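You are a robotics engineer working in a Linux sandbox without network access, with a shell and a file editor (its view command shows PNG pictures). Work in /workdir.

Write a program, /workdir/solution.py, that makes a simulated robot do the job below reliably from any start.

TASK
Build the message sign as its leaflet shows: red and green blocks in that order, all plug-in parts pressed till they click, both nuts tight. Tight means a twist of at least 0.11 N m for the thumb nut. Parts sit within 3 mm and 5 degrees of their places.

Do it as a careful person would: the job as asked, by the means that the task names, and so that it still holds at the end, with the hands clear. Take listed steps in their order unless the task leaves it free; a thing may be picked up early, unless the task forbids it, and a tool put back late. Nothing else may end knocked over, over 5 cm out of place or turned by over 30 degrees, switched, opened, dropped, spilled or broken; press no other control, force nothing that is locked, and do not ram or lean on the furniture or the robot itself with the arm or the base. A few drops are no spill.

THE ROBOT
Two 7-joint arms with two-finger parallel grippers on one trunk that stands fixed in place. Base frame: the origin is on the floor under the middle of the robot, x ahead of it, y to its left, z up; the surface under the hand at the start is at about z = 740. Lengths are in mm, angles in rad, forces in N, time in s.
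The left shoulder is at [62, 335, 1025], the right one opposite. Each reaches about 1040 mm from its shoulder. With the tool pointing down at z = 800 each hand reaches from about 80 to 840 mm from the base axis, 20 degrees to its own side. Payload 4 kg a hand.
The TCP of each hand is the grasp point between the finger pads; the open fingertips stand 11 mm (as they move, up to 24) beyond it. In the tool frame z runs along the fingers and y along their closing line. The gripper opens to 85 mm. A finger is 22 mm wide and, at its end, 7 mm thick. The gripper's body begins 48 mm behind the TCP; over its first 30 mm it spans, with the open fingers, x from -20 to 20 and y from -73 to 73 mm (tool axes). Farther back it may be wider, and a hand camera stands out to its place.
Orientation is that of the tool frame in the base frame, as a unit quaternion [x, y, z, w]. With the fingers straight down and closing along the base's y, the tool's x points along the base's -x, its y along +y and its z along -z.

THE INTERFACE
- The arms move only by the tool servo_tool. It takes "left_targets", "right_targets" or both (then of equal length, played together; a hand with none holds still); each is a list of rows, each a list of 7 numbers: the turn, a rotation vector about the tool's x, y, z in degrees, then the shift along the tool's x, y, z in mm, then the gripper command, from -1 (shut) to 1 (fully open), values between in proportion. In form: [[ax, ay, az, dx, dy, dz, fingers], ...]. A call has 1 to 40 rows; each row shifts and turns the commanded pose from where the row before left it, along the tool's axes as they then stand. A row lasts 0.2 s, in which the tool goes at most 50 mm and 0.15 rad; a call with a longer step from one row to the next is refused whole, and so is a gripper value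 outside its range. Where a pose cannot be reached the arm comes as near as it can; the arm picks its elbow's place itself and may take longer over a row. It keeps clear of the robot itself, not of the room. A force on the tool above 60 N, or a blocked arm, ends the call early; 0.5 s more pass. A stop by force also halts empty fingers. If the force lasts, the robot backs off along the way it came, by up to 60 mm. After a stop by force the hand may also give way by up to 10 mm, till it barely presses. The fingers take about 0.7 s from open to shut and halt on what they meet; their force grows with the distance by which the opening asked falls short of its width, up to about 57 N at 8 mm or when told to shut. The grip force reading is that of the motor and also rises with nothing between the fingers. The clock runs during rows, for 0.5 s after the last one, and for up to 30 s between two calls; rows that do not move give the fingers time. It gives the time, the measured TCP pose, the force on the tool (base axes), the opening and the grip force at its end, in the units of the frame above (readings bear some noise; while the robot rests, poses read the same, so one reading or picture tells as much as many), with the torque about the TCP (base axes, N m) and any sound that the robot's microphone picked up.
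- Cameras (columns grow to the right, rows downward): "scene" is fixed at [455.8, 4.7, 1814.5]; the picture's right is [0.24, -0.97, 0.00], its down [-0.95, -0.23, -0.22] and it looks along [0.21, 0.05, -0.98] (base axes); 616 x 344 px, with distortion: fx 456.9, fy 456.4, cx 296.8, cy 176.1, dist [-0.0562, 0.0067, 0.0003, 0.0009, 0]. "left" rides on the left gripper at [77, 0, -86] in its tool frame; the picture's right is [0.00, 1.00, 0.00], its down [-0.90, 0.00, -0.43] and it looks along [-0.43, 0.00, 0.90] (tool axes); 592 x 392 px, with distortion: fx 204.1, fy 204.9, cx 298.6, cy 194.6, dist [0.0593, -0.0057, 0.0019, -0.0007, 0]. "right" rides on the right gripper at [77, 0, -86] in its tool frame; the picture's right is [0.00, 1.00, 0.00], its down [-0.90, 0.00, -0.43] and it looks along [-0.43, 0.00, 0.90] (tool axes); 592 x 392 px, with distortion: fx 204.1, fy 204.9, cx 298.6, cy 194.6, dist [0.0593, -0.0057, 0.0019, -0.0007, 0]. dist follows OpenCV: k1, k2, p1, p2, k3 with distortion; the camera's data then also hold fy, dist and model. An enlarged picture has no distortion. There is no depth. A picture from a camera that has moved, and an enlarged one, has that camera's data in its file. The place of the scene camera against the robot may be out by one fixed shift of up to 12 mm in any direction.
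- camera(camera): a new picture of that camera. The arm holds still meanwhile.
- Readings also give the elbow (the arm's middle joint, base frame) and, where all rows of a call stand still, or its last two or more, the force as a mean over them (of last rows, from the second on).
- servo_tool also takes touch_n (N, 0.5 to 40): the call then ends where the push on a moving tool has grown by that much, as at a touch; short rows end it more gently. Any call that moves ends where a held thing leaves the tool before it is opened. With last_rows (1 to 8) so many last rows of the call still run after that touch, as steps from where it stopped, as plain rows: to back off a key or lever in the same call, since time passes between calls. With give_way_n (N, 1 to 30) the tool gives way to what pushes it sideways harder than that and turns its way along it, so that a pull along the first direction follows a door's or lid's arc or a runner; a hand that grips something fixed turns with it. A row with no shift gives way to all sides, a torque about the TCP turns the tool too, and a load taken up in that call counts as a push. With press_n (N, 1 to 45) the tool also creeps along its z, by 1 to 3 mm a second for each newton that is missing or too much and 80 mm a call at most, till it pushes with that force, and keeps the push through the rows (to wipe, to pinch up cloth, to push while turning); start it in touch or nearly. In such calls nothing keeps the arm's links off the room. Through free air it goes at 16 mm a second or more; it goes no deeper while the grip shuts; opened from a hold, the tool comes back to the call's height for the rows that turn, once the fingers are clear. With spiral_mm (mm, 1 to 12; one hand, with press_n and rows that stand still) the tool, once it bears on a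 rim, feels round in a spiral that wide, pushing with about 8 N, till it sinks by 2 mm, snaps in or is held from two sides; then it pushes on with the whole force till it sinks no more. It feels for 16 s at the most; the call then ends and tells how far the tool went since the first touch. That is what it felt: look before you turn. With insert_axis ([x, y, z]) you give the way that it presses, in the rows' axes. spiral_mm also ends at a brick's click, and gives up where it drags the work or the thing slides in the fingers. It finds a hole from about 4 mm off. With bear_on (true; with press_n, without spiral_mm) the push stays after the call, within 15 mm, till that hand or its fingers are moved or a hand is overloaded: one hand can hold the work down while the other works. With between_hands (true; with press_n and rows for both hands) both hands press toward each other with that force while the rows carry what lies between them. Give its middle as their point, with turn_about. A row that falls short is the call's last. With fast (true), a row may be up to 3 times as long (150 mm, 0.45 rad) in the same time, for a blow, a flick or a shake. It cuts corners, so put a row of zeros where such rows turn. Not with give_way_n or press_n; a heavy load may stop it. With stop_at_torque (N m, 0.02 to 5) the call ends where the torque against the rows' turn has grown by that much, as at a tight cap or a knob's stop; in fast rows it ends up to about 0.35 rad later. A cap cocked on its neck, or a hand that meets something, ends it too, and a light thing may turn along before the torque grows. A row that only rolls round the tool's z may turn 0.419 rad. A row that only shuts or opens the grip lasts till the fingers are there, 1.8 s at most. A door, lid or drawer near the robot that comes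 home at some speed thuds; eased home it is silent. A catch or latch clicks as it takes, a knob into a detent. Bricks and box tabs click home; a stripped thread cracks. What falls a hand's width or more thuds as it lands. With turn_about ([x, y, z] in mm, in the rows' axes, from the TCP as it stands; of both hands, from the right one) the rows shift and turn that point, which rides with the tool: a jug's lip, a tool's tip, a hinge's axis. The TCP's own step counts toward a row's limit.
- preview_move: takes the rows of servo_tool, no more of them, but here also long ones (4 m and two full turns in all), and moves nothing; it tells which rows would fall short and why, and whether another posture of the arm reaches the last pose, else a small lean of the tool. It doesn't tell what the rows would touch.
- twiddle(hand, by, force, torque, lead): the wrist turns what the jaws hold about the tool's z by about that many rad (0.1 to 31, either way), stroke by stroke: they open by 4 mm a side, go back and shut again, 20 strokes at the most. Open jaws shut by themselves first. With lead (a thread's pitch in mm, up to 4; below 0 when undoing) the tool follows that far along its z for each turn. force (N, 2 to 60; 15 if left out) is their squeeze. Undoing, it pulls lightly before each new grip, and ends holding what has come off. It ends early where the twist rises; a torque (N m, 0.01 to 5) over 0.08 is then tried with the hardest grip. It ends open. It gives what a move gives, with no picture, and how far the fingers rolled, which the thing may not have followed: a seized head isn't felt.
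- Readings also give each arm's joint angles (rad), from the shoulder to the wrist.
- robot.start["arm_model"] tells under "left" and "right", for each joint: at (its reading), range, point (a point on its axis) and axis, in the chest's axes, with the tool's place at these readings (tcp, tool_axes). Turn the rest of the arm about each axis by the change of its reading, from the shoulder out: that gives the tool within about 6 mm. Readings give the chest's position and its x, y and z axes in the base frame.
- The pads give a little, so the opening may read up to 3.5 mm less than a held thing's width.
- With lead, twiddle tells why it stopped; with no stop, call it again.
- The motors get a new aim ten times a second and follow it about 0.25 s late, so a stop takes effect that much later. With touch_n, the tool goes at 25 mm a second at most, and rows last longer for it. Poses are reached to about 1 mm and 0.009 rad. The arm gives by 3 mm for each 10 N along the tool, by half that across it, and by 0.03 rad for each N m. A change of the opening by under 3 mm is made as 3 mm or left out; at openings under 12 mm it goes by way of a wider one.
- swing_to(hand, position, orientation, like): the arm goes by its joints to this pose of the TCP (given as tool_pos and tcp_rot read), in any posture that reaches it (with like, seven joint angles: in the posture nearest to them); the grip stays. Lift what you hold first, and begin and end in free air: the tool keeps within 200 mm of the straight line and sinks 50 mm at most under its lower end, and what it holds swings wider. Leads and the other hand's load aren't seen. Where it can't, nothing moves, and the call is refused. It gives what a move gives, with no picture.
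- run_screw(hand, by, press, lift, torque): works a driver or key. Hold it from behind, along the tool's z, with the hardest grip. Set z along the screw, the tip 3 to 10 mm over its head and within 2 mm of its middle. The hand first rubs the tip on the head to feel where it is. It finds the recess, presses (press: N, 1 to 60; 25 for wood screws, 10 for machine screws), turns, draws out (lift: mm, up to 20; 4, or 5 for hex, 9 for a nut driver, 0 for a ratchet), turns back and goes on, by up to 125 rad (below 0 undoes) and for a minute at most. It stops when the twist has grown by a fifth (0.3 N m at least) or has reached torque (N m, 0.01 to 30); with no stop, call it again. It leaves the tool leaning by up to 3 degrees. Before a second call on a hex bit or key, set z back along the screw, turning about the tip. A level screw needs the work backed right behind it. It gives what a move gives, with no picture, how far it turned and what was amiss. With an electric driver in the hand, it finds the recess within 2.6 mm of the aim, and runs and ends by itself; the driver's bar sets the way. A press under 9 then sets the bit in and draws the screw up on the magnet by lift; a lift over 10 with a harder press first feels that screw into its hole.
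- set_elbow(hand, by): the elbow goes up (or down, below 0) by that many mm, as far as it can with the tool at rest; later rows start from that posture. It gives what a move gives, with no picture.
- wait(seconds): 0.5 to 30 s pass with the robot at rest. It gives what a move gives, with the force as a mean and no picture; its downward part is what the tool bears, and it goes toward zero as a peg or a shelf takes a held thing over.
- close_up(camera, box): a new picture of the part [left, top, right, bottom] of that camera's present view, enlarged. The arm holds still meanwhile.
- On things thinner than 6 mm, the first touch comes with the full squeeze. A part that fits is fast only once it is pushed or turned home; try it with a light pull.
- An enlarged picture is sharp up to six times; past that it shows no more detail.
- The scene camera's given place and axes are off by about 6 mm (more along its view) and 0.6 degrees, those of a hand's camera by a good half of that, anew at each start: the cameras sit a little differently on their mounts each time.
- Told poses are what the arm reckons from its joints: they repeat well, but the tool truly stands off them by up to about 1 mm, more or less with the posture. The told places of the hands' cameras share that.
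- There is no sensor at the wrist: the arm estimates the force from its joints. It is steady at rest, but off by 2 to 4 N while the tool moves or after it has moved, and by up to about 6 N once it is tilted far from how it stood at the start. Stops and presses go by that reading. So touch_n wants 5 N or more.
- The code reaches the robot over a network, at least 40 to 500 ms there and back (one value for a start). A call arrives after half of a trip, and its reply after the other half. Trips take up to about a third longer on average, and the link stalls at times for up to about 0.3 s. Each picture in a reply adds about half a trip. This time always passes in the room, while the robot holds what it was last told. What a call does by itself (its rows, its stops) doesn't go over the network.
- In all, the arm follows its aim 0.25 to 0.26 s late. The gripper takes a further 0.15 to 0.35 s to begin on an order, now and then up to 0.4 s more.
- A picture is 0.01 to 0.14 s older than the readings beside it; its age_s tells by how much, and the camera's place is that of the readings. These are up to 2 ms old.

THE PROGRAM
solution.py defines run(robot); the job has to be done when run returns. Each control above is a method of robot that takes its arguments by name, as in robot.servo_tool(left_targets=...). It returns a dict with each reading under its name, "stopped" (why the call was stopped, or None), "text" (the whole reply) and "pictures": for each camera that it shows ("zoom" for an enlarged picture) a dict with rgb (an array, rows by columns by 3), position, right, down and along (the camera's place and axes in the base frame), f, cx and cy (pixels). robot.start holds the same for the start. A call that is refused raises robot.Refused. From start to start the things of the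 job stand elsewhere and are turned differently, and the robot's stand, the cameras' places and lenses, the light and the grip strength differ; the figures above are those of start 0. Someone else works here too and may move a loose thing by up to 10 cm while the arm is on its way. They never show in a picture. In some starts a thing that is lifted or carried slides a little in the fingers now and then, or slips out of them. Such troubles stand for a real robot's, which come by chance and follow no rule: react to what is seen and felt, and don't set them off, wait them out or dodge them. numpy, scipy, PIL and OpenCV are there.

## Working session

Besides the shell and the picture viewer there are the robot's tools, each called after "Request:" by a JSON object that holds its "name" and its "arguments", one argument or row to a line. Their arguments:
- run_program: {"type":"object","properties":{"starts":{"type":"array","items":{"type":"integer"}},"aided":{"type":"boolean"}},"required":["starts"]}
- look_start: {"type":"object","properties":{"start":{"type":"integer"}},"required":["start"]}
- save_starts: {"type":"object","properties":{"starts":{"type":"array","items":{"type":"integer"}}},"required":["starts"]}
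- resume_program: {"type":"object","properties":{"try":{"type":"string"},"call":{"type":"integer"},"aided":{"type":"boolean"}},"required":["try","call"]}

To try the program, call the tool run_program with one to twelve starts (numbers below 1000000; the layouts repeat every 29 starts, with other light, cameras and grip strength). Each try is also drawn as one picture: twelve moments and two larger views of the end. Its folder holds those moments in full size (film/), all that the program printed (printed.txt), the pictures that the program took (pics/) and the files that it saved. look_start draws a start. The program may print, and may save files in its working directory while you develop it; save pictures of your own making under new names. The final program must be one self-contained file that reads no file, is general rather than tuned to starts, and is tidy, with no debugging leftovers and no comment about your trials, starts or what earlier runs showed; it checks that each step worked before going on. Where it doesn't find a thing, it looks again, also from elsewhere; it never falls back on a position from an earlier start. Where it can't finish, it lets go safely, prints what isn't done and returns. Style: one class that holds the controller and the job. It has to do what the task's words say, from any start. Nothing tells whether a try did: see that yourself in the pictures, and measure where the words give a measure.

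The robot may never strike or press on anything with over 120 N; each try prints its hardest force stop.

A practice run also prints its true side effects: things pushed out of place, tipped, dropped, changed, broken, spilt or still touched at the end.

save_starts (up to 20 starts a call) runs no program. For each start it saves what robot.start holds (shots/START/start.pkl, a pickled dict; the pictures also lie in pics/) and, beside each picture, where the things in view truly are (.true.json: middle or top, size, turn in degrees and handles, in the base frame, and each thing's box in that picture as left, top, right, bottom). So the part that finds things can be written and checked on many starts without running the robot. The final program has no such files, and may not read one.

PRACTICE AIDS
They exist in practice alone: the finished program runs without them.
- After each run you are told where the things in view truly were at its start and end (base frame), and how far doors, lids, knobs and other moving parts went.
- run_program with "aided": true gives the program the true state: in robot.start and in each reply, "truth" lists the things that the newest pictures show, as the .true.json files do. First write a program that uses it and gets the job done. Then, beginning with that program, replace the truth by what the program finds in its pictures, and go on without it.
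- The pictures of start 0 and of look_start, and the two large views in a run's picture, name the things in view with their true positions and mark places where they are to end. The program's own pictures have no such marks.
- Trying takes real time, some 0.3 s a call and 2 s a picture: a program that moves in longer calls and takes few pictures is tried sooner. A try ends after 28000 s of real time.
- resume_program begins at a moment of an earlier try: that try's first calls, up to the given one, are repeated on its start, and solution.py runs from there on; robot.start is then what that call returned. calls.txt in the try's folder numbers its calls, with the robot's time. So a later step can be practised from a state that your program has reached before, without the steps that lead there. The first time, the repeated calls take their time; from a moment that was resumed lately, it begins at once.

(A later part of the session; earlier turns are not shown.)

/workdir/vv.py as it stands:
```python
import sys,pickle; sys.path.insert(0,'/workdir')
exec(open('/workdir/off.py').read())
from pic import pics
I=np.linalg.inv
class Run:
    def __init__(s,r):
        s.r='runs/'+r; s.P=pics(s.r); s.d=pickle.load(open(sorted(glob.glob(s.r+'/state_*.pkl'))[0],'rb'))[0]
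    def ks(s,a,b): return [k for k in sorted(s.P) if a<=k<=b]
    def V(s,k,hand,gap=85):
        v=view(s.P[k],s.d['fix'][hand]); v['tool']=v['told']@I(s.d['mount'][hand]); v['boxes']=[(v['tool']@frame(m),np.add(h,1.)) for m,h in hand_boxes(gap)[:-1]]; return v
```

```bash
cd /workdir && cat p4_plan.py p5_see.py
```

```text
    def cloud(self, *without):
        """Points on top of all that stands on the table."""
        placed = [(thing.kind, thing.pose) for thing in self.things if thing not in without]
        placed += [(kind, self.seat(kind, x)) for kind, x in self.built]
        return np.vstack([self.unknown] + [apply(pose, TOPS[kind]) for kind, pose in placed])

    def seat(self, kind, x, turned=0.0):
        return self.sign @ level(x, 0, PARTS[kind]["seat"], turned)

    def merit(self, hand, pose, opening, cloud):
        """How well a pose suits a hand: above zero if it is in reach and clear of things."""
        boxes, outward = hand_boxes(opening), np.radians(self.outward(hand, pose[:3, 3]))
        lowest = pose[2, 3] + min(pose[2, :3] @ middle - np.abs(pose[2, :3]) @ half for middle, half in boxes)
        bent_back = pose[:2, 2] @ (np.cos(outward), np.sin(outward)) < -0.6
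        if lowest < TABLE + 0.5 or bent_back or not self.reaches(hand, pose, 9):
            return -1.0
        room = clearance(cloud, pose, boxes) - 1
        ease = min(self.slack(hand, pose), 50) / 25 + 1 - abs(self.winding(hand, pose)) / 155
        return min(room, 7) + ease if room > 0 else -1.0

    def best_grasp(self, hand, pose, ways, cloud):
        """The best of some ways (the part's turn, the tool on it, the width to hold) to take a part, or None."""
        plans = []
        for (yaw, tool, width), (spare, cost) in product(ways, ((14, 0), (8, 0.5))):
            goal = pose @ spin(yaw) @ tool
            merit = self.merit(hand, goal, width + spare, cloud) - cost - max(lean_of(tool), lean_of(goal)) / 15
            plans.append(Grasp(merit, hand, yaw, tool, width, width + spare))
        return max((plan for plan in plans if plan.merit > -1), key=lambda plan: plan.merit, default=None)

    def plan_direct(self, kind, pose, x, cloud):
        """The best grasp with which one hand can both take a part and fit it, and the part's turn in the sign."""
        part, tool, plans = PARTS[kind], grasp_of(kind), []
        for hand in HANDS:
            for turned in (0, 180) if kind != "nut" else range(0, 360, 30):
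                fitting = self.seat(kind, x, turned) @ tool
                yaws = (0, 180) if part["period"] else range(0, 360, 15)
                if is_long(kind):
                    yaws = [turned + 180 * (kind != "board" and abs(wrap(yaw_of(pose) - yaw_of(self.sign))) > 90)]
                ease = self.merit(hand, fitting, part["width"] + 8, cloud if is_long(kind) else self.unknown)
                if ease > 0 and self.reaches(hand, fitting, 20) and (kind != "nut" or self.winding(hand, fitting) < 0):
                    grasp = self.best_grasp(hand, pose, [(yaw, tool, part["width"]) for yaw in yaws], cloud)
                    plans += [(grasp.merit + ease, grasp, turned)] if grasp else []
        return max(plans, key=lambda plan: plan[0], default=None)

    def free_places(self, thing, grasp, cloud):
        """Places on the bare mat where a hand can set a small part down, the roomiest first."""
        spots = level_grid((420, -480), (720, 480), TABLE, 12).reshape(-1, 3)
        room = cKDTree(cloud[:, :2]).query(spots[:, :2])[0] - BLOCK["width"] / 2
        yaws = [yaw_of(thing.pose) + grasp.yaw] if thing.kind == "holder" else (0, 90, -90)
        order = np.argsort(np.linalg.norm(spots[:, :2] - (560, 0), axis=1) / 25 - np.minimum(room, 40))
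        for spot, yaw in product(spots[order][room[order] > 10], yaws):
            if self.merit(grasp.hand, level(*spot, yaw) @ grasp.tool, grasp.opening, cloud) > 5:
                yield level(*spot, yaw)

    def grasps(self, pose, ways, cloud):
        """Each hand's best way to take a part, the better one first."""
        found = filter(None, (self.best_grasp(hand, pose, ways, cloud) for hand in HANDS))
        return sorted(found, key=lambda grasp: -grasp.merit)

    def plan_access(self, thing, cloud):
        """A grasp on a small part, and the space that it needs."""
        for grasp in self.grasps(thing.pose, rough_grasps(thing.kind, thing.pose), cloud):
            return grasp, [(thing.pose @ spin(grasp.yaw) @ grasp.tool, hand_boxes(grasp.opening))]
        return None

    def plan_shift(self, thing, ways, suits=None, tipped=np.eye(4)):
        """A grasp on a small part and a free place that suits, where it can be set down, tipped if so given."""
        cloud = self.cloud(thing)
        for grasp in self.grasps(thing.pose, ways, cloud):
            for place in self.free_places(thing, grasp._replace(tool=tipped @ grasp.tool), cloud):
                if not suits or suits(place @ spin(-grasp.yaw), cloud):
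                    return grasp, place
        return None

    def plan_return(self, thing):
        """A grasp with which a long part can be laid back where it was taken from, and that place. Where the hand
        cannot lean sideways as far as the part does, the part is taken and set down aslant between the jaws."""
        kind, cloud = thing.kind, self.cloud(thing)
        for share in (0, 0.5, 0.75, 1):
            slant = turn((share * np.degrees(np.arcsin(thing.pose[2, 1])), 0, 0))
            _, across, heights = slant @ corners(kind).T
            aslant = frame((0, -across.mean(), -heights.min()), slant)
            back, home = np.linalg.inv(aslant), self.homes[kind] @ aslant
            ways = [(yaw, spin(-yaw) @ back @ spin(yaw) @ tool, width + np.ptp(across) - PARTS[kind]["size"][1])
                    for yaw, tool, width in rough_grasps(kind, thing.pose @ back)]
            grasps = [self.best_grasp(hand, thing.pose, [way], cloud)
                      for hand, way in product(HANDS, ways) if self.best_grasp(hand, home, [way], cloud)]
            if any(grasps):
                grasp = max(filter(None, grasps), key=lambda grasp: grasp.merit)
                return grasp, home @ spin(grasp.yaw)
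        return None

    def plan_plate(self, cloud):
        """The nearest place for the plate where every seat is in easy reach and that leaves room to pull far parts
        nearer: the grasp (None if it can stay), the place, and the space that it needs."""
        plate, tool, pulls = self.plate, grasp_of("plate"), []
        loose = [thing for thing in self.things if thing.kind in SMALL]
        for thing in self.things:
            rest = PARTS[thing.kind]["lies"] and self.nearest("rest", thing.pose, self.things)
            if rest and not self.reaches(*self.outer_grasp(thing)):
                pull = self.plan_pull(thing, rest, self.cloud(thing, rest, plate, *loose))
                pulls += pull[-1] if pull else []
        seats = ((STUD, HANDS), (19, HANDS), (-19, HANDS), (-STUD, HANDS), (70, ["left"]), (-70, ["right"]))
        sign = np.vstack([TOPS[kind] + PARTS[kind]["seat"] * UP for kind in ("plate", "bezel")])

        def suits(pose, room, slack, space):
            return (all(max(self.slack(hand, pose @ frame((x, 0, 35), DOWN)) for hand in hands) > slack for x, hands in seats)
                    and clearance(cloud, pose, SWEEP["plate"]) > room
                    and all(clearance(apply(pose, sign), *step) > room / 2 for step in space))

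        if suits(plate.pose, 10, 30, pulls):
            return None, plate.pose, []
        shifts = sorted(product(range(0, -200, -10), range(-120, 121, 15)), key=np.linalg.norm)
        for demands, shift, yaw in product(((24, 40, pulls), (12, 30, pulls), (12, 50, []), (12, 30, [])), shifts, (90, 84, 96)):
            place = level(*(plate.pose[:2, 3] + shift), TABLE, yaw)
            if suits(place, *demands):
                for hand, end in (("left", 0), ("right", 180), ("left", 180), ("right", 0)):
                    grasp = self.best_grasp(hand, plate.pose, [(end, tool, 58)], cloud)
                    if grasp and self.merit(hand, place @ spin(end) @ tool, grasp.opening, cloud) > 0:
                        return grasp, place, [(place, SWEEP["plate"]), (place @ spin(end) @ tool, hand_boxes(72))]
        return None

    def outer_grasp(self, thing):
        """The hand on a long part's side of the sign, and the tool's pose on the part's outer half."""
        left = thing.pose[1, 3] > self.plate.pose[1, 3]
        return HANDS[not left], thing.pose @ spin(180 * (left != (thing.pose[1, 0] > 0))) @ grasp_of(thing.kind)

    def rail_grasps(self, rest):
        """Ways to hold a rest by the near end of a rail, which stands out from under the part on it."""
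        near = rest.pose @ spin(-90 if np.sin(np.radians(yaw_of(rest.pose))) > 0 else 90)
        for lean in (15, 22, 30):
            tilt = np.radians(lean)
            for y in (-RAIL, RAIL):
                tool = level(0, y, 0) @ grasp_at(-28.5 - 11 * np.cos(tilt), 1.5 + 11 * np.sin(tilt), 10, lean)
                for hand in HANDS:
                    if self.reaches(hand, near @ tool):
                        yield hand, np.linalg.inv(rest.pose) @ near @ tool

    def plan_pull(self, thing, rest, cloud):
        """The shortest pull on a rest, first aside and then nearer, that lets a hand take its part: the hand, its
        grasp, the corners of the way and the space that it needs."""
        taker, take = self.outer_grasp(thing)
        shifts = sorted(product(range(0, -160, -6), range(-90, 91, 15), [0]), key=np.linalg.norm)
        for room, shift in product((6, 3), np.array(shifts)):
            path = [rest.pose, shifted(rest.pose, shift * (0, 1, 0)), shifted(rest.pose, shift)]
            way = [first + share * (second - first) for first, second in zip(path, path[1:])
                   for share in (0.25, 0.5, 0.75, 1) if distance(first, second)]
            space = [(shifted(take, shift), hand_boxes(68))] + [(pose, SWEEP["rest"]) for pose in way[::-1]]
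            if self.reaches(taker, shifted(take, shift), 20) and all(clearance(cloud, *step) > room for step in space):
                for hand, tool in self.rail_grasps(rest):
                    holds = [(pose @ tool, hand_boxes(24)) for pose in (rest.pose, *way)]
                    if all(clearance(cloud, *step) > 4 and self.reaches(hand, step[0]) for step in holds):
                        return hand, tool, path, space + holds
        return None

    def scan(self):
        """Views of the whole table from above; each scan is taken from a little elsewhere."""
        x, y = ((625, 0), (570, -60), (610, 50))[self.surveys % 3]
        self.surveys += 1
        views = []
        for hand, yaw, places in (("right", 90, (-450, -280, -110, 20)), ("left", -90, (380, 210, 40))):
            for place in places:
                self.travel(hand, tool_pose((x, place + y, 1000), yaw, leaning(0, 8)))
                views.append(dict(self.shoot(hand, box=(0.12, 0, 0.88, 0.77)), hand=hand))
        return views

    def take_stock(self, views, wanted):
        """Lists the wanted parts that the views show, and notes what else stands on the table."""
        views = [dict(view, pose=view["told"] @ self.fix[view["hand"]]) for view in views]
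        maps = table_maps(views)
        things = [thing for thing in self.things if thing.kind == "rest" and (thing in self.pulled or "board" not in wanted)]
        taken = footprint("plate", self.sign, 4) if self.built else np.zeros(GRID.shape[:2], bool)
        if self.fallen in self.things and self.fallen.kind in SMALL:
            things.append(self.fallen)
            taken |= footprint(self.fallen.kind, self.fallen.pose, 8)
        for kind in ("surround", "plate", "board", "bezel", "window"):
            pose = find_long(kind, views, taken) if kind in wanted else None
            if pose is not None:
                things.append(Thing(kind, pose))
                self.homes.setdefault(kind, pose)
                taken |= footprint(kind, pose, 4)
                if PARTS[kind]["lies"] and not self.nearest("rest", pose, things):
                    things.append(Thing("rest", shifted(pose, -14 * UP)))
        for kind in SMALL:
            likeness = maps[kind] * ~taken
            for place in self.doubtful:
                likeness[np.linalg.norm(GRID[..., :2] - place, axis=2) < 25] *= 0.5
            count = (wanted.count(kind) or kind == "holder") - sum(thing.kind == kind for thing in things)
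            for place, _ in zip(peaks(likeness), range(count)):
                things.append(Thing(kind, level(*place, TABLE)))
                if PARTS[kind]["period"]:
                    above = min(views, key=lambda view: np.linalg.norm(view["pose"][:2, 3] - place))
                    things[-1].pose = search(OUTLINES[kind], [above], things[-1].pose, (14, 14), range(0, 180, 6), 1.0)[0]
                taken |= np.linalg.norm(GRID[..., :2] - place, axis=2) < SMALL[kind][0] + 4
        known = morph(taken, cv2.MORPH_DILATE, 11)
        for thing in things:
            known |= footprint(thing.kind, thing.pose, 14)
        self.things, self.unknown = things, unknown_things(maps, known)
        self.plate = next((thing for thing in things if thing.kind == "plate"), self.plate)
        print('stock',[(t.kind,*t.pose[:2,3].round().astype(int).tolist(),round(yaw_of(t.pose))) for t in things]) #DBG
        return maps

    @staticmethod
    def nearest(kind, pose, things):
        near = [thing for thing in things if thing.kind == kind and distance(thing.pose, pose) < 60]
        return min(near, key=lambda thing: distance(thing.pose, pose), default=None)

    def read_leaflet(self, maps):
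        """The order of the blocks, read from the leaflet that stands behind the parts."""
        back = self.unknown[self.unknown[:, 2] > TABLE + 15]
        paper = back[at_cells(maps["paper"], back) > 0.5]
        middle = np.median(paper[:, 1]) if len(paper) else 0.0
        foot = back[np.abs(back[:, 1] - middle) < 120, 0].min(initial=1000)
        for aside, span in ((-50, 340), (60, 300), (-140, 280), (0, 420)):
            hand = "left" if middle + aside > 0 else "right"
            point = np.array((foot + 40, middle + aside, TABLE + 45))
            self.travel(hand, self.viewpoint(hand, point, span, 180, 8, leaning(0, 55)))
            view = self.shoot(hand, box=(0.18, 0, 0.82, 0.62))
            order = read_strip(view, view["f"] / span)
            if order:
                return order
        raise Trouble("the leaflet could not be read")

    def is_free(self, hand, pose, cloud):
        surveyed = GRID[0, 0, 1] + 75 < pose[1, 3] < GRID[0, -1, 1] - 75
        return surveyed and self.reaches(hand, pose) and clearance(cloud, pose, hand_boxes(85)) > 15

    def calibration_poses(self, hand, block):
        """Poses that show a block from all sides, leaning more where they are out of reach."""
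        top, cloud, poses = block.pose[:3, 3] + 14 * UP, self.cloud(), []
        ahead = self.outward(hand, top)
        for roll, span, tilt, lean in CALIBRATION:
            options = [self.viewpoint(hand, top, span, 180 + ahead + roll, tilt, leaning(ahead, lean + more))
                       for more in (0, 8, 16, 24)]
            poses += [pose for pose in options if self.is_free(hand, pose, cloud)][:1]
        return poses

    def calibration_cost(self, hand, block):
        """Low for a block that can be seen from many sides and lies at a middling reach."""
        slack = self.slack(hand, block.pose @ grasp_of(block.kind))
        return abs(slack - 170) / 500 - len(self.calibration_poses(hand, block))

    def calibrate(self, hand, block):
        """Finds how the camera sits on its hand from views of one block from all sides."""
        part, views, marks, guess = PARTS[block.kind], [], [], block.pose
        dots = around((0, 0, 14), 17)
        for pose in self.calibration_poses(hand, block):
            self.travel(hand, pose)
            view = self.shoot(hand, around(guess[:3, 3] + 14 * UP, 38))
            rough, _ = search(part, [view], guess, (18, 18), np.arange(0, 90, 3), 0.5)
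            rough = level(*rough[:3, 3], yaw_of(guess) + wrap(yaw_of(rough) - yaw_of(guess), 90))
            pose, agree, _ = fit(part, [view], rough, (3, 3, 3, 2, 2, 3), spans=(1.0, 0.6, 0.4))
            if agree > 0.7:
                guess = guess if views else level(*pose[:2, 3], TABLE, yaw_of(pose))
                views.append(view)
                marks.append(project(view, apply(pose, dots)))
        if len(views) < 6:
            print('calib few',len(views)) #DBG
            return False

        def misses(x):
            fix, place = frame(x[:3], turn(x[3:6])), level(x[6], x[7], TABLE, x[8])
            return np.concatenate([(project(dict(view, pose=view["told"] @ fix), apply(place, dots)) - mark).ravel()
                                   * distance(view["told"], place) / view["f"]
                                   for view, mark in zip(views, marks)] + [x[:3] / 30, x[3:6] / 4])

        best = least_squares(misses, [0] * 6 + [*guess[:2, 3], yaw_of(guess)], loss="soft_l1", f_scale=0.3)
        print('calib',hand,len(views),best.x.round(2),np.abs(best.fun).max().round(2),best.fun.std().round(2)) #DBG
        if np.percentile(np.abs(best.fun), 90) > 0.8:
            return False
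        self.fix[hand] = frame(best.x[:3], turn(best.x[3:6]))
        return True

    def viewpoints(self, kind, pose, span, best_slant):
        """Free poses from which a part shows well, each from another side and if possible all of one hand. A block is
        seen across a corner."""
        top, cloud, options = pose[:3, 3] + PARTS[kind]["size"][2] * UP, self.cloud(), []
        block = kind in BLOCKS
        for hand in HANDS:
            ahead = self.outward(hand, top)
            for lean, roll, tilt in product((0, 15, 30, 45), range(-120, 121, 15), (15, 34) if block else (15,)):
                tool = self.viewpoint(hand, top, span, 180 + ahead + roll, tilt, leaning(ahead, lean))
                eye = (tool @ self.mount[hand])[:3, 3] - top
                side = np.degrees(np.arctan2(eye[1], eye[0]))
                slant = np.degrees(np.arccos(eye[2] / np.linalg.norm(eye)))
                cost = abs(slant - best_slant) + lean / 8 + abs(roll) / 30 + distance(tool, self.aim[hand]) / 60
                if block:
                    cost += abs(wrap(side - yaw_of(pose) - 45, 90))
                if is_long(kind):
                    cost += abs(wrap(180 + ahead + roll - yaw_of(pose) - 90, 180)) / 2
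                if self.is_free(hand, tool, cloud):
                    options.append((cost, side, hand, tool))
        options.sort(key=lambda option: option[0])
        used = []
        for _, side, hand, tool in sorted(options, key=lambda option: option[2] != options[0][2]):
            if len(used) < 3 and all(abs(wrap(side - other)) > 50 for other in used):
                used.append(side)
                yield hand, tool

    def inspect(self, thing):
        """Looks closely at a part where it was last seen, and corrects its pose."""
        kind = thing.kind
        for hand, tool in self.viewpoints(kind, thing.pose, 270 if is_long(kind) else 185, 36 if kind in BLOCKS else 12):
            self.travel(hand, tool, 85)
            view = self.shoot(hand, apply(thing.pose, corners(kind, 32)))
            pose, shows = locate(kind, view, thing.pose, 24, 6 if is_long(kind) else PARTS[kind]["period"] / 2)
            if shows > PARTS[kind].get("shows", SHOWS):
                thing.pose = pose
                if kind == "board" and locate(kind, view, pose @ spin(180), 3, 0)[1] > shows + 0.03:
                    thing.pose = pose @ spin(180)
                if kind not in BLOCKS:
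                    return
                labelled = by_label(view, pose)
                if labelled is not None:
                    thing.pose = labelled
                    return
        self.doubtful.append(thing.pose[:2, 3])
        self.fallen = thing
        raise Trouble(f"the {NAMES[kind]} is not where it was seen")

    def find_fallen(self, kind, spot):
        """Looks from three sides for a part that has fallen near a spot. Returns it as it lies, or None."""
        spot, views = level(*spot[:2, 3], TABLE, yaw_of(spot)), []
        for hand, tool in self.viewpoints(kind, spot, 320 if is_long(kind) else 270, 22):
            self.travel(hand, tool, 85)
            views.append(self.shoot(hand, apply(spot, corners(kind, STRAY))))
        if len(views) < 2:
            return None
        others = [thing.pose for thing in self.things if thing.kind == kind]
        others += [self.seat(kind, x) for built, x in self.built if built == kind]
        posture, pose, shows = identify(kind, views, spot, others)
        print('  FALLEN',posture,round(shows,2),pose[:3,3].round(1),round(yaw_of(pose),1),(pose[2,:2]*57.3).round(1),'spot',spot[:2,3].round()) #DBG
        if lies_level(posture, pose, 0):
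            pose = level(*pose[:2, 3], TABLE, yaw_of(pose))
        enough = 0.67 if is_long(kind) or kind in BLOCKS else 0.55
        return Thing(posture, pose) if shows > enough + 0.08 * (posture in BLOCKS) else None

    def sign_model(self):
        """The edges that the sign shows as it now stands."""
        kinds = [kind for kind, _ in self.built]
        top = next((kind for kind in ("bezel", "surround", "board") if kind in kinds), "plate")
        part = PARTS[top]
        edges = edges_in((1, 0, -1), outline(0, 0, 24, 344, 58, 24)) if top == "surround" else part["edges"]
        edges = edges + part["seat"] * np.eye(9)[2]
        for kind, x in self.built:
            if top == "board" and not is_long(kind):
                own = PARTS[kind]["edges"][::7] + (x, 0, PARTS[kind]["seat"], *[0] * 6)
                edges = np.vstack([edges[np.abs(edges[:, 0] - x) > PARTS[kind]["size"][0] / 2], own])
        return dict(part, edges=edges, size=(*part["size"][:2], part["seat"] + part["size"][2]))

    def refit_sign(self, view):
        """Corrects the sign's pose from a view, and tells whether it was there."""
        boxes = [body(kind, shifted(self.seat(kind, x), -UP)) for kind, x in self.built if not is_long(kind)]
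        guess, views = level(*self.sign[:2, 3], TABLE, yaw_of(self.sign)), [dict(view, boxes=view["boxes"] + boxes)]
        near = fit(self.sign_model(), views, guess, (2, 2, 0.3, 0.1, 0.1, 0.3))
        far = fit(self.sign_model(), views, guess, (5, 5, 0.3, 0.1, 0.1, 1), spans=(5, 2.5, 1, 0.5))
        sign, agree, left = far if far[1] > near[1] + 0.1 else near
        print('  sign',round(agree,2),sign[:3,3].round(2),round(yaw_of(sign),2),left[:3].round(2)) #DBG
        if agree > 0.5:
            self.sign = sign
        return agree > 0.5

    def find_sign(self, hand):
        """Looks for the sign all round the place where it was."""
        kind = next((kind for kind in ("bezel", "surround") if (kind, 0) in self.built), "plate")
        outer = dict(PARTS[kind], edges=PARTS[kind]["edges"][:len(outline(0, 0, 0, 344, 58))])
        last = level(*self.sign[:2, 3], TABLE, yaw_of(self.sign))
        for aside in (0, 60, -60):
            spot = self.viewpoint(hand, last[:3, 3] + (0, aside, 0), 330, 180, 0, leaning(0, 15))
            self.travel(hand, self.raised(hand, spot, 0))
            view = self.shoot(hand, apply(last, corners("plate", 130)))
            pose, shows = locate(kind, view, shifted(last, UP * PARTS[kind]["seat"]), 115, 20, outer)
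            self.sign = level(*pose[:2, 3], TABLE, yaw_of(pose))
            if shows > 0.3 and self.refit_sign(view):
                return
        self.sign = last
        raise Trouble("the sign is not where it was")

    def note_hold(self, hand):
        """Measures how a part sits in the fingers while it still lies on the table, where its height is known."""
        kind, guess = self.held[hand].kind, self.measured(hand) @ self.hold[hand]
        view = self.shoot(hand, apply(guess, corners(kind, 12)))
        guess = view["tool"] @ self.hold[hand]
        pose, agree, _ = fit(PARTS[kind], [view], guess, (1.5, 0.5, 0.1, 0.2, 0.2, 0.5 if PARTS[kind]["period"] else 0.01))
        ch=np.linalg.inv(guess) @ pose; print('  taken',round(agree,2),ch[:3,3].round(2),turn_of(ch[:3,:3]).round(2)) #DBG
        if agree > 0.4:
            self.hold[hand] = np.linalg.inv(view["tool"]) @ pose
        self.taken = self.hold[hand]

    def note_slide(self, hand, also=np.empty((0, 3))):
        """Measures how far the part has slid in the fingers. Returns the view, which also takes in some points, or
        None if the part is no longer held straight."""
        kind = self.held[hand].kind
        part, pose = PARTS[kind], self.measured(hand) @ self.hold[hand]
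        view = self.shoot(hand, np.vstack([apply(pose, corners(kind, 12)), also]))
        doubt = (1, 0.5, 1, 0.5, 1, 0.4) if is_long(kind) else (0.2, 0.3, 2, 0.5, 0.7, 0.5 if part["period"] else 0.01)
        guess = view["tool"] @ self.taken
        fits = [(slid, *fit(part, [view], shifted(guess, -slid * UP), doubt)) for slid in (0, 3, 6, 9)]
        _, pose, agree, _ = max(fits, key=lambda found: found[2] - found[0] / 100)
        ch=np.linalg.inv(guess) @ pose; print('  held',round(agree,2),ch[:3,3].round(2),turn_of(ch[:3,:3]).round(2),[round(f[2],2) for f in fits]) #DBG
        if agree < (0.75 if kind in BLOCKS else 0.4):
            return None
        self.hold[hand] = np.linalg.inv(view["tool"]) @ pose
        return dict(view, boxes=view["boxes"] + [body(kind, pose)])

    def sight(self, hand, x):
        """Measures in one picture how the part is held and where the sign stands. Tells whether that was there."""
        kind = self.held[hand].kind
        view = self.note_slide(hand, apply(self.sign, corners("plate", 8) if is_long(kind) else around((x, 0, 18), 60)))
        if not view:
            raise Trouble(f"the {NAMES[kind]} has shifted in the fingers")
        found = self.refit_sign(view)
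        if found and kind == "nut":
            self.sign = shifted(self.sign, stud_offset(view, self.seat(kind, x)[:3, 3]))
        return found

    def check(self, hand, kind, x, turned):
        """Makes sure in a picture that a part sits in its place. A long part lies level at the height of its seat
        only with both studs through it, and so it also shows where the sign now stands."""
        yaw = 180 if is_long(kind) else yaw_and_lean(self.aim[hand])[0]
        for attempt, (span, tilt) in enumerate(((170, 25), (200, 10), (150, 32))):
            if attempt and not is_long(kind):
                self.find_sign(hand)
            seat = self.seat(kind, x)
            spot = self.viewpoint(hand, seat[:3, 3], span + 80 * is_long(kind), yaw, tilt, leaning(0, 15 * is_long(kind)))
            self.travel(hand, self.raised(hand, spot, 0), 85)
            view = self.shoot(hand, apply(seat, corners(kind, 30)))
            if attempt and is_long(kind):
                seat = locate(kind, view, seat, 14, 5)[0]
            pose, agree, _ = fit(PARTS[kind], [view], seat, (2, 2, 2, 1, 1, 2), spans=(3, 2, 1, 0.5))
            miss = np.linalg.inv(seat) @ pose
            if is_long(kind):
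                along = PARTS[kind]["edges"][:, 0]
                agree = min(agreement(PARTS[kind], [view], pose, end * along > 125) for end in (-1, 1))
            print('  CHECK',kind,round(agree,2),miss[:3,3].round(2),turn_of(miss[:3,:3]).round(2)) #DBG
            if agree > 0.5 and np.linalg.norm(miss[:3, 3]) < 3:
                if is_long(kind):
                    self.sign = level(*pose[:2, 3], TABLE, yaw_of(pose))
                return
        if is_long(kind):
            self.fallen = Thing(kind, self.seat(kind, x, turned - self.grasp.yaw))
        raise Trouble(f"the {NAMES[kind]} does not show in its place")
```

```bash
cd /workdir && cat p6_job.py
```

```text
    def pick(self, thing, grasp):
        """Takes a part up, after a last look at it from the hand."""
        kind, hand, tool = thing.kind, grasp.hand, spin(grasp.yaw) @ grasp.tool
        hover = thing.pose @ tool @ frame((0, 0, -130 if is_long(kind) else -65))
        self.travel(hand, self.raised(hand, hover, 0), grasp.opening)
        camera_low = hover[2, 0] < -0.3
        if lies_level(kind, thing.pose, PARTS[kind]["lies"]) and not camera_low:
            pose, shows = locate(kind, self.shoot(hand, apply(thing.pose, corners(kind, 20))), thing.pose, 8, 3)
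            if shows < SHOWS:
                raise Trouble(f"the {NAMES[kind]} is no longer there")
            thing.pose = self.homes[kind] = pose
        goal = thing.pose @ tool
        self.move(hand, self.raised(hand, goal, goal[2, 3] + 22))
        self.move(hand, goal, step=5, touch_n=10)
        actual = np.linalg.inv(thing.pose @ spin(grasp.yaw)) @ self.measured(hand)
        print('pick',kind,hand,round(grasp.merit,1),round(lean_of(tool)),(actual-grasp.tool)[:3,3].round(1),self.now['stopped']) #DBG
        arrived = distance(actual, grasp.tool) < 3 and angle(actual, grasp.tool) < 4
        if not (arrived and -4.5 < self.grip(hand, 0) - grasp.width < 2):
            print('  gap',self.now[hand+'_finger_gap']) #DBG
            self.let_go(hand, grasp.opening)
            raise Trouble(f"the fingers missed the {NAMES[kind]}")
        self.things.remove(thing)
        self.held[hand], self.grasp, self.gap = thing, grasp, self.now[hand + "_finger_gap"]
        miss = np.linalg.inv(goal) @ self.measured(hand)
        self.hold[hand] = np.linalg.inv(grasp.tool @ frame(miss[:3, 3] * (1, 0, 1)))
        self.note_hold(hand)
        self.move(hand, self.raised(hand, goal, goal[2, 3] + 22), step=12)

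    def carry(self, hand, pose):
        """Takes the held part to a pose, and makes sure that it is still held."""
        self.travel(hand, pose @ np.linalg.inv(self.hold[hand]))
        if abs(self.now[hand + "_finger_gap"] - self.gap) > 3:
            self.lose(hand)

    def let_go(self, hand, opening):
        self.grip(hand, opening)
        self.held.pop(hand, None)
        self.rise(hand, self.aim[hand][2, 3] + 30)

    def put_down(self, place, new=True):
        """Sets the held part down, with its gripped sides as in the place given. At a new place it has to come to
        lie on the table itself."""
        hand = self.grasp.hand
        self.carry(hand, shifted(place, 25 * UP))
        self.note_slide(hand)
        thing, goal = self.held[hand], place @ np.linalg.inv(self.hold[hand])
        for push in (5, 8):
            self.move(hand, shifted(goal, -6 * UP), step=3, touch_n=push)
            landed = (self.measured(hand) - goal)[2, 3] < 3.5 and angle(self.measured(hand), goal) < 2
            print('  put',thing.kind,(self.measured(hand) - goal)[2, 3].round(1),round(angle(self.measured(hand), goal),1)) #DBG
            if landed:
                break
        if new and not landed:
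            raise Trouble(f"something lies where the {NAMES[thing.kind]} is to go")
        self.move(hand, shifted(self.aim[hand], UP))
        thing.pose = place @ spin(-self.grasp.yaw)
        self.things.append(thing)
        self.let_go(hand, self.gap + 10)

    def shift(self, thing, suits=None, make_room=True):
        """Sets a small part down at a place that suits, and a long one where it was taken from."""
        if make_room and not is_long(thing.kind):
            self.with_room(lambda cloud: self.plan_access(thing, cloud), thing)
        if lies_level(thing.kind, thing.pose, PARTS[thing.kind]["lies"]):
            self.inspect(thing)
        if is_long(thing.kind):
            plan = self.plan_return(thing)
        else:
            plan = self.plan_shift(thing, rough_grasps(thing.kind, thing.pose), suits)
        if not plan:
            raise Trouble(f"the {NAMES[thing.kind]} cannot be taken where it lies")
        grasp, place = plan
        self.pick(thing, grasp)
        if thing.kind == "holder":
            self.borrowed = self.borrowed or (grasp, thing.pose)
        self.put_down(place)

    def tip(self, thing):
        """Turns a part that lies the wrong way up onto its next side. If the hand cannot lean far enough where the
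        part lies, it is moved first."""
        ways, tipped = PARTS[thing.kind]["ways"], PARTS[thing.kind]["tipped"]
        if not (lies_level(thing.kind, thing.pose, 0) and self.plan_shift(thing, ways, tipped=tipped)):
            self.shift(thing, lambda pose, cloud: any(grasp.merit > 3 for grasp in self.grasps(pose, ways, cloud)))
        self.inspect(thing)
        plan = self.plan_shift(thing, ways, tipped=tipped)
        if not plan:
            raise Trouble(f"there is no room to turn the {NAMES[thing.kind]} over")
        grasp, place = plan
        self.pick(thing, grasp)
        self.put_down(place @ tipped)
        thing.pose = place
        self.park(grasp.hand)

    def retrieve(self):
        """Finds the part that has fallen and lays it as it should lie: level, and the right way up."""
        for _ in range(5):
            self.things = [thing for thing in self.things if thing is not self.fallen]
            thing = self.find_fallen(self.fallen.kind.split()[-1], self.fallen.pose)
            if not thing:
                return
            self.things.append(thing)
            self.fallen = thing
            if "tipped" not in PARTS[thing.kind]:
                if not lies_level(thing.kind, thing.pose, PARTS[thing.kind]["lies"]):
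                    self.shift(thing)
                return
            self.tip(thing)

    def with_room(self, planner, *without):
        """The planner's plan, for which small parts are moved out of its way if there is none without that."""
        small = [thing for thing in self.things
                 if thing.kind in SMALL and thing not in without and (thing.kind != "holder" or self.built)]
        plan = planner(self.cloud(*without))
        if not plan:
            plan = planner(self.cloud(*without, *small))
            if not plan:
                raise Trouble("there is no room to work")

            def room(kind, pose):
                return min([clearance(apply(pose, TOPS[kind]), *step) for step in plan[-1]], default=30)

            for thing in small:
                if room(thing.kind, thing.pose) < 8:
                    self.shift(thing, lambda pose, _: room(thing.kind, pose) > 25, make_room=False)
        return plan

    def drag(self, rest, hand, tool, path):
        """Slides a rest over the table through some poses by the end of a rail."""
        self.travel(hand, rest.pose @ tool @ frame((0, 0, -110)), 24)
        view = self.shoot(hand, apply(rest.pose, corners("rest", 25)))
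        view["boxes"] += [body(thing.kind, thing.pose) for thing in self.things if PARTS[thing.kind]["lies"]]
        pose, shows = locate("rest", view, rest.pose, 14, 6)
        if shows < 0.3:
            raise Trouble("the rest is no longer there")
        rest.pose = pose
        self.move(hand, pose @ tool @ frame((0, 0, -25)))
        arrived = self.move(hand, pose @ tool, step=4, touch_n=8)
        print('drag',hand,arrived,(self.measured(hand)-pose@tool)[:3,3].round(1)) #DBG
        gripped = distance(self.measured(hand), pose @ tool) < 3 and 5 < self.grip(hand, 0) < 13
        if gripped:
            self.move(hand, *(corner @ tool for corner in path), step=4, touch_n=15)
            print('   ',self.now['stopped'],self.now[hand+'_finger_gap'],self.now[hand+'_ft_force']) #DBG
            moved = self.measured(hand) @ np.linalg.inv(tool)
            rest.pose = level(*moved[:2, 3], TABLE, yaw_of(moved))
        self.grip(hand, 24)
        self.move(hand, self.aim[hand] @ frame((0, 0, -30)))
        if not gripped:
            raise Trouble("the fingers missed the rest")

    def pull_nearer(self, thing):
        rest, self.pulled_for = self.nearest("rest", thing.pose, self.things), thing.kind
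        if not rest:
            raise Trouble(f"the {NAMES[thing.kind]} is out of reach")
        hand, tool, path, _ = self.with_room(lambda cloud: self.plan_pull(thing, rest, cloud), thing, rest)
        self.pulled.setdefault(rest, (hand, tool, path[1::-1]))
        on_rest = np.linalg.inv(rest.pose) @ thing.pose
        self.drag(rest, hand, tool, path[1:])
        thing.pose = rest.pose @ on_rest

    def tidy(self):
        """Brings back a rest that was pulled nearer, and the holder if it was in the way of that."""
        for rest, (hand, tool, path) in list(self.pulled.items()):
            if distance(rest.pose, path[-1]) > 25 or self.borrowed:
                self.drag(rest, hand, tool, path)
            del self.pulled[rest]
        if self.borrowed:
            (grasp, home), holder = self.borrowed, self.choose("holder")
            self.inspect(holder)
            holder.pose = level(*holder.pose[:3, 3], yaw_of(home) + wrap(yaw_of(holder.pose) - yaw_of(home), 90))
            self.pick(holder, grasp)
            self.put_down(home @ spin(grasp.yaw))
            self.borrowed = None

    def choose(self, kind, rank=lambda thing: 0):
        thing = max((thing for thing in self.things if thing.kind == kind), key=rank, default=None)
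        if not thing:
            raise Trouble(f"no {NAMES[kind]} is in sight")
        return thing

    def fetch(self, kind, x):
        """Takes up a part for a seat, having brought it nearer if need be. Returns the hand and the part's turn."""

        def plan(thing):
            return self.plan_direct(kind, thing.pose, x, self.cloud(thing))

        def rank(thing):
            return (plan(thing) or [0])[0] - abs(thing.pose[1, 3] - self.seat(kind, x)[1, 3]) / 100

        for _ in range(4):
            thing = self.choose(kind, rank)
            if is_long(kind) or plan(thing):
                self.inspect(thing)
            if plan(thing):
                _, grasp, turned = plan(thing)
                self.pick(thing, grasp)
                return grasp.hand, turned
            if is_long(kind):
                self.pull_nearer(thing)
            else:
                self.shift(thing, lambda pose, cloud: self.plan_direct(kind, pose, x, cloud))
        raise Trouble(f"the {NAMES[kind]} cannot be brought within reach")

    def lower(self, hand, x, turned, aside):
        """Lines the held part up over its seat and lowers it. Tells whether it has entered."""
        kind = self.held[hand].kind
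        clear = PARTS[kind]["clear"]
        hover = (-20, 0, 42) if kind != "nut" else (-30, 0, 25)
        if is_long(kind):
            hover = (0, 78 * np.sign(np.sin(np.radians(yaw_of(self.sign) + turned))), clear + 8)
        self.carry(hand, self.seat(kind, x, turned) @ frame(hover))
        if not self.sight(hand, x):
            self.find_sign(hand)
            return False
        home = self.seat(kind, x) @ level(*aside, 0, turned) @ np.linalg.inv(self.hold[hand])
        home = shifted(home @ self.hold[hand] @ level(*TEST.pop(0)) @ np.linalg.inv(self.hold[hand]),0) if TEST and is_long(kind) else home #DBG
        self.move(hand, shifted(home, (clear + 14) * UP))
        self.settle(hand, shifted(home, clear * UP))
        return self.slide_on(hand, home) if is_long(kind) else self.feel_in(hand, home)

    def slide_on(self, hand, home):
        """Lowers a long part over both studs. Where it sticks, it is swayed about its lower end and along its
        length, and pushed on."""
        kind = self.held[hand].kind
        entered = PARTS[kind]["entered"]
        for push, sway in ((9, 0.7), (16, 1.2), (16, 0.7), (16, 0)):
            self.move(hand, shifted(home, (entered - 2.5) * UP), step=3, touch_n=push, in_touch=True)
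            holes = apply(self.measured(hand) @ self.hold[hand], [(-STUD, 0, 0), (STUD, 0, 0)])
            heights = holes[:, 2] - self.seat(kind, 0)[2, 3]
            print('lower',kind,hand,(self.measured(hand)-home)[:3,3].round(2),bool(self.now['stopped']),False,'ends',heights.round(1),np.round(self.now[hand+'_torque'],2),self.now[hand+'_ft_force']) #DBG
            if (self.measured(hand) - home)[2, 3] < entered and heights.max() < entered + 3.5:
                return True
            if sway:
                pivot = level(*holes[heights.argmin()], yaw_of(self.sign))
                lever = np.linalg.inv(pivot) @ shifted(self.aim[hand], -2.5 * UP)
                path = np.array(((0, 0), (0, 1), (3, 0), (0, -1), (-3, 0), (0, 1), (0, 0))) * sway
                self.move(hand, *(pivot @ level(along, 0, 0, yaw) @ lever for along, yaw in path), step=0.6, in_touch=True)
        return False

    def feel_in(self, hand, home):
        """Lowers a small part into its opening; if it stops on the rim, it feels for the opening in a spiral."""
        entered = PARTS[self.held[hand].kind]["entered"]
        self.move(hand, shifted(home, -UP), step=3, touch_n=6)
        for spirals in range(3):
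            if spirals:
                self.move(hand, rest=3, press_n=8, spiral_mm=2.5)
            print('lower',self.held[hand].kind,hand,(self.measured(hand)-home)[:3,3].round(2),bool(self.now['stopped']),'snap' in self.heard, self.now['stopped'] if spirals else '') #DBG
            if (self.measured(hand) - home)[2, 3] < entered + 0.6 * spirals or "snap" in self.heard:
                return True
        return False

    def lay_plate(self):
        self.inspect(self.choose("plate"))
        grasp, place, _ = self.with_room(self.plan_plate, self.plate)
        if grasp:
            self.pick(self.plate, grasp)
            self.put_down(place @ spin(grasp.yaw))
        self.things.remove(self.plate)
        self.sign = self.plate.pose
        if grasp:
            self.check(grasp.hand, "plate", 0, grasp.yaw)
            self.plate.pose = self.sign

    def press(self, hand, forces):
        """Presses the held part with each force in turn (None: a little further) till it clicks, then eases off.
        The arm bends askew under load, so the aim yields to the sideways force. Tells whether it clicked."""
        clicked, start = "snap" in self.heard, self.aim[hand]
        for force in forces:
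            if clicked or not force and self.now["stopped"]:
                break
            straight = shifted(self.aim[hand], np.multiply(self.now[hand + "_ft_force"], (GIVE, GIVE, 0)))
            if force:
                self.move(hand, straight, rest=5, press_n=force)
            else:
                self.move(hand, shifted(straight, -2.5 * UP), rest=3, in_touch=True)
            clicked = "snap" in self.heard
            print('  press',force,clicked,self.now[hand+'_ft_force'][2],self.now[hand+'_ft_force'][:2],(self.measured(hand)-start)[:3,3].round(1)) #DBG
        self.move(hand, shifted(start, (self.aim[hand] - start)[2, 3] * UP), rest=5, press_n=2)
        return clicked or "snap" in self.heard

    def press_home(self, hand):
        """Presses a plug-in part till it clicks. Its pins may stand on the lips of their slots, which already hold
        it fast enough to lift the board, so between the tries it stays down and feels round."""
        for forces in PRESSES:
            if self.press(hand, forces):
                return True
            start=self.measured(hand) #DBG
            self.move(hand, rest=3, press_n=8, spiral_mm=3)
            print('  spiral',(self.measured(hand)-start)[:3,3].round(1),self.now['stopped']) #DBG
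        return "snap" in self.heard

    def tighten(self, hand):
        """Starts the held nut on its thread under a light push, then turns it down till the twist has risen to a
        safe margin above tight. Tells whether it has."""
        nut, tool = self.aim[hand] @ self.hold[hand], np.linalg.inv(self.hold[hand])
        self.move(hand, *(nut @ spin(-yaw) @ tool for yaw in range(30, 151, 30)), press_n=5)
        print('  thread',(self.measured(hand) @ self.hold[hand])[2,3].round(2)-780,self.now[hand+'_ft_force'],notes(self.heard)) #DBG
        for _ in range(5):
            self.now = self.robot.twiddle(hand=hand, by=31, lead=PITCH, torque=TWIST)
            self.aim[hand] = self.measured(hand)
            self.touched.update(HANDS)
            print('  tw',self.measured(hand)[:3,3],self.now[hand+'_ft_force'],notes(self.now['text'])[1:]) #DBG
            if "nothing" in self.now["text"] or "torque asked for" in self.now["text"]:
                break
        return "torque asked for" in self.now["text"]

    def install(self, kind, x):
        """Fits a part: a long one over the studs, a nut on its stud, and any other into the board."""
        hand, turned = self.fetch(kind, x)
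        away = np.array((-0.3 * (kind in BLOCKS), 0))
        for aside in away + RETRIES:
            if self.lower(hand, x, turned, aside) and (kind not in PLUG_IN or self.press_home(hand)):
                break
            self.move(hand, shifted(self.aim[hand], 15 * UP), step=4)
        else:
            raise Trouble(f"the {NAMES[kind]} does not go in")
        loose = kind == "nut" and not self.tighten(hand)
        self.let_go(hand, PARTS[kind]["width"] + 10)
        if loose:
            raise Trouble("the thumb nut does not get tight")
        if kind not in PLUG_IN:
            self.check(hand, kind, x, turned)

    def empty_hands(self):
        """Puts a part that is still held back where it was taken from."""
        for hand, thing in list(self.held.items()):
            self.gap = self.grip(hand, 0)
            if self.gap < 3:
                self.let_go(hand, 85)
            else:
                self.put_down(thing.pose @ spin(self.grasp.yaw), new=False)

    def prepare(self):
        """Surveys the table, reads the leaflet, lists the steps of the build and calibrates both cameras."""
        for hand in ("right", "left"):
            self.park(hand)
        views = self.scan()
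        order = self.read_leaflet(self.take_stock(views, [*NAMES]))
        print("Blocks from left to right:", ", ".join(order))
        self.steps = [("plate", 0), ("board", 0), *zip(order, SLOTS), ("buzzer", END_SLOT), ("card", -END_SLOT),
                      ("surround", 0), ("window", 0), ("bezel", 0), ("nut", STUD), ("nut", -STUD)]
        self.take_stock(views, self.wanted())
        for hand in ("right", "left"):
            blocks = sorted((thing for thing in self.things if thing.kind in BLOCKS),
                            key=lambda block: self.calibration_cost(hand, block))
            if not any(self.calibrate(hand, block) for block in blocks[:4]):
                raise Trouble(f"the {hand} camera could not be calibrated")
        self.take_stock(views, self.wanted())

    def wanted(self):
        return [kind for kind, _ in self.steps[len(self.built):]]

    def next_step(self):
        kind, x = self.steps[len(self.built)]
        self.snapshot(self.steps[len(self.built):]) #DBG
        if kind == "plate":
            self.lay_plate()
        else:
            if self.pulled_for != kind:
                self.tidy()
            self.install(kind, x)
        self.built.append((kind, x))

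    def look_again(self):
        self.empty_hands()
        if self.fallen:
            self.persist(self.retrieve, self.empty_hands, 3)
            self.empty_hands()
        self.take_stock(self.scan(), self.wanted())
        self.fallen = None

    def persist(self, action, remedy=None, attempts=6):
        """Tries an action a few times, with a remedy after each trouble. Tells whether it worked."""
        for attempt in range(attempts):
            try:
                if attempt and remedy:
                    remedy()
                action()
                return True
            except (Trouble, self.robot.Refused) as trouble:
                print(f"Trouble: {trouble}.")
        return False

    def run(self):
        working = self.persist(self.prepare)
        while working and self.wanted():
            working = self.persist(self.next_step, self.look_again)
        self.persist(self.empty_hands)
        for hand in HANDS:
            self.park(hand)
        undone = ", ".join(NAMES[kind] for kind in self.wanted()) or "the whole sign"
        print("The sign is built." if working else f"Stopped. Not fitted: {undone}.")

    def snapshot(self, left): #DBG
        import pickle; print('== step',left[0][0],round(left[0][1]),'t',round(self.now['clock']),'call',self.robot.count) #DBG
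        pickle.dump(({k:v for k,v in self.__dict__.items() if k not in('fallen','prepare','borrowed','grasp','robot','now','things','plate','pulled','held')},[(t.kind,t.pose,self.pulled.get(t)) for t in self.things],self.plate.pose,left),open(f'state_{self.robot.count}.pkl','wb')) #DBG


import builtins #DBG
def print(*a,**k): #DBG
    with open('log.txt','a') as f: builtins.print(*a,**k,file=f) #DBG
    if str(a[0]).startswith(('Trouble','Stopped','The sign','SHORT','refused')): builtins.print(*a,**k) #DBG
class Counted: #DBG
    def __init__(s,r): s.r=r; s.count=0 #DBG
    def __getattr__(s,k): #DBG
        v=getattr(s.r,k) #DBG
        if k in('start','Refused'): return v #DBG
        def f(**a): s.count+=1; r=v(**a); s.truth=r.get('truth') or getattr(s.r,'truth',None); return r #DBG
        return f #DBG
def run(robot):
    np.set_printoptions(suppress=True,precision=2,linewidth=170); robot=Counted(robot) #DBG
    if RESUME: return resume(robot) #DBG
    Job(robot).run()
RESUME=None;TEST=[] #DBG
def resume(robot): #DBG
    import pickle,base64; d,things,plate,left=pickle.loads(base64.b64decode(RESUME)); j=Job.__new__(Job); j.__dict__.update(d); j.robot=robot; j.now=robot.start; j.held={}; j.pulled={}; j.homes={t.kind:t.pose for t in j.things} if 0 else {k:p for k,p,_ in things}; j.fallen=None; j.borrowed=None; j.pulled_for=None #DBG
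    j.things=[Thing(k,p) for k,p,_ in things]; j.pulled={t:q[2] for t,q in zip(j.things,things) if q[2]}; j.plate=next((t for t in j.things if t.kind=='plate'),Thing('plate',plate)) #DBG
    j.mounts=d.get('mounts') or {h:[[m[:3,3],turn_of(m[:3,:3])]]*99 for h,m in j.mount.items()}; j.steps=j.built+left[:STEPS]; j.prepare=lambda: None; j.run() #DBG
```

```bash
cd /workdir && cat tmp/exp_drop.py; echo ------; cat tmp/g2.py; echo -----; cat tmp/g3.py; echo ----; ls runs/073_start141 runs/073_start133; cat tmp/job.py
```

```text
import pickle as _pk
_carry,_find=Job.carry,Job.find_fallen
TIMES=1
def carry(self,hand,pose):
    kind=self.held[hand].kind; key=(len(self.built),); D=self.__dict__.setdefault('D',{})
    rng=self.__dict__.setdefault('rng',np.random.default_rng(int(self.now['clock']*1000)%9973))
    if D.get(key,0)<TIMES+(kind=='nut') and not self.fallen and kind not in SKIP:
        D[key]=D.get(key,0)+1
        self.park(HANDS[hand=='left']); self.rise(hand,CRUISE)
        goal=self.raised(hand,pose@np.linalg.inv(self.hold[hand]),CRUISE); a=self.aim[hand]
        roll=np.degrees(self.now[hand+'_joint angles'][6])*self.roll_sign[hand]-self.winding(hand,goal)+self.bearing(hand,goal)-self.bearing(hand,a)
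        rows,_=self.rows_to(hand,a,goal,45,roll); n=int(rng.integers(1,min(7,len(rows))+1)); rows=rows[:n]
        for r in rows[-2:]: r[6]=min(1,(self.gap+14)/42.5-1)
        self.now=self.robot.servo_tool(**{hand+'_targets':rows}); self.aim[hand]=self.measured(hand); self.fingers[hand]=rows[-1][6]
        print('INJECT',kind,n); self.lose(hand)
    _carry(self,hand,pose)
def find(self,kind,spot):
    n=self.robot.count; views=[]; shoot=self.shoot
    def keep(*a,**k): v=shoot(*a,**k); views.append(v); return v
    self.shoot=keep
    try: r=_find(self,kind,spot)
    finally: del self.shoot
    T=self.robot.truth; T=T.get('things',T) if isinstance(T,dict) else T
    w={'card':'controller','nut':'thumb'}.get(kind,kind); T=[t for t in T or [] if w in t['name'] and 'holder' not in t['name']]
    T=sorted(T,key=lambda t:np.linalg.norm(np.subtract(t['centre'][:2],spot[:2,3])))[:2]
    print('  TRUTH',[(t['centre'],t['size']) for t in T],'found mid',r and apply(r.pose,(0,0,PARTS[r.kind]['size'][2]/2)).round(1))
    others=[t.pose for t in self.things if t.kind==kind]+[self.seat(kind,x) for b,x in self.built if b==kind]
    _pk.dump((kind,spot,[{k:v for k,v in w.items()} for w in views],others,T),open(f'fall_{n}.pkl','wb'))
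    return r
Job.carry,Job.find_fallen=carry,find
SKIP=('holder','plate')
------
from vv import *
ims=[]
for a in sys.argv[1:]:
    f,k=a.split(':')
    kind,spot,views,others,T=pickle.load(open(f,'rb'))
    k=k.replace('_',' ')
    pose,ag=locate_askew(k,views,level(*T[0]['centre'][:2],TABLE,yaw_of(spot)),25)
    print(f,k,round(ag,2),pose[:3,3],round(yaw_of(pose),1),pose[2,:2]*57.3,T[0]['centre'],[round(fit(PARTS[k],[v],pose,(.3,.3,.1,.01,.01,.01),(1.,))[1],2) for v in views])
    for v in views:
        c=project(v,np.array(T[0]['centre'])); r=int((40 if PARTS[k]["size"][0]>30 else 22)*v['f']/np.linalg.norm(v['pose'][:3,3]-T[0]['centre'])); S=215/r
        im=cv2.warpAffine(np.ascontiguousarray(v['rgb']),np.array([[S,0,215-S*c[0]],[0,S,215-S*c[1]]]),(430,430),flags=cv2.INTER_CUBIC)
        l,n=silhouette(v,PARTS[k]['edges'],pose)
        for p in (project(v,apply(pose,l))-c)*S+215: cv2.circle(im,(int(p[0]),int(p[1])),1,(255,0,255),-1) if 0 else cv2.circle(im,(int(p[0]),int(p[1])),2,(255,0,255),-1)
        ims.append(cv2.resize(im,(215,215),interpolation=cv2.INTER_AREA))
    ims+= [ims[0]*0]*(-len(ims)%3)
cv2.imwrite('tmp/m.png',np.vstack([np.hstack((ims+[ims[0]*0]*3)[i:i+6]) for i in range(0,len(ims),6)])[...,::-1])
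-----
from vv import *
import builtins
L=[]
import vv; vv.print=lambda *a: L.append(a)
for f in sys.argv[1:]:
    kind,spot,views,others,T=pickle.load(open(f,'rb'))
    if kind not in ('buzzer','card','nut'): continue
    spot=level(*spot[:2,3],TABLE,yaw_of(spot)); t=time.time()
    k,pose,ag=identify(kind,views,spot,others)
    mid=apply(pose,(0,0,PARTS[k]['size'][2]/2)); T=sorted(T,key=lambda t:np.linalg.norm(mid-t['centre']))
    builtins.print(f[5:],k,round(ag,2),'err',T and round(np.linalg.norm(mid-T[0]['centre']),1),'tilt',round(np.degrees(np.arccos(min(1,pose[2,2])))),'T',T and (T[0]['centre'][2],T[0].get('tilt')),[a for _,a,_ in L[-1][1]],round(time.time()-t),flush=True)
----
runs/073_start133:
calls.txt
fall_75.pkl
film
film.png
log.txt
pics
printed.txt
solution.py
state_127.pkl
state_155.pkl
state_183.pkl
state_211.pkl
state_62.pkl
state_64.pkl
state_99.pkl

runs/073_start141:
calls.txt
fall_158.pkl
fall_254.pkl
fall_321.pkl
fall_347.pkl
fall_79.pkl
film
film.png
log.txt
pics
printed.txt
solution.py
state_122.pkl
state_144.pkl
state_184.pkl
state_237.pkl
state_280.pkl
state_305.pkl
state_373.pkl
state_398.pkl
state_419.pkl
state_437.pkl
state_455.pkl
state_473.pkl
state_491.pkl
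state_62.pkl
state_66.pkl
import sys,pickle,builtins,glob,os
src=open('/workdir/solution.py').read()
exec(src); print=builtins.print
np.set_printoptions(suppress=True,precision=2,linewidth=170)
def job(f):
    d,things,plate,left=pickle.load(open(f,'rb')); j=Job.__new__(Job); j.__dict__.update(d); j.things=[Thing(k,p) for k,p,_ in things]; j.plate=Thing('plate',plate); j.pulled={}; j.held={}; j.fallen=None; return j
```

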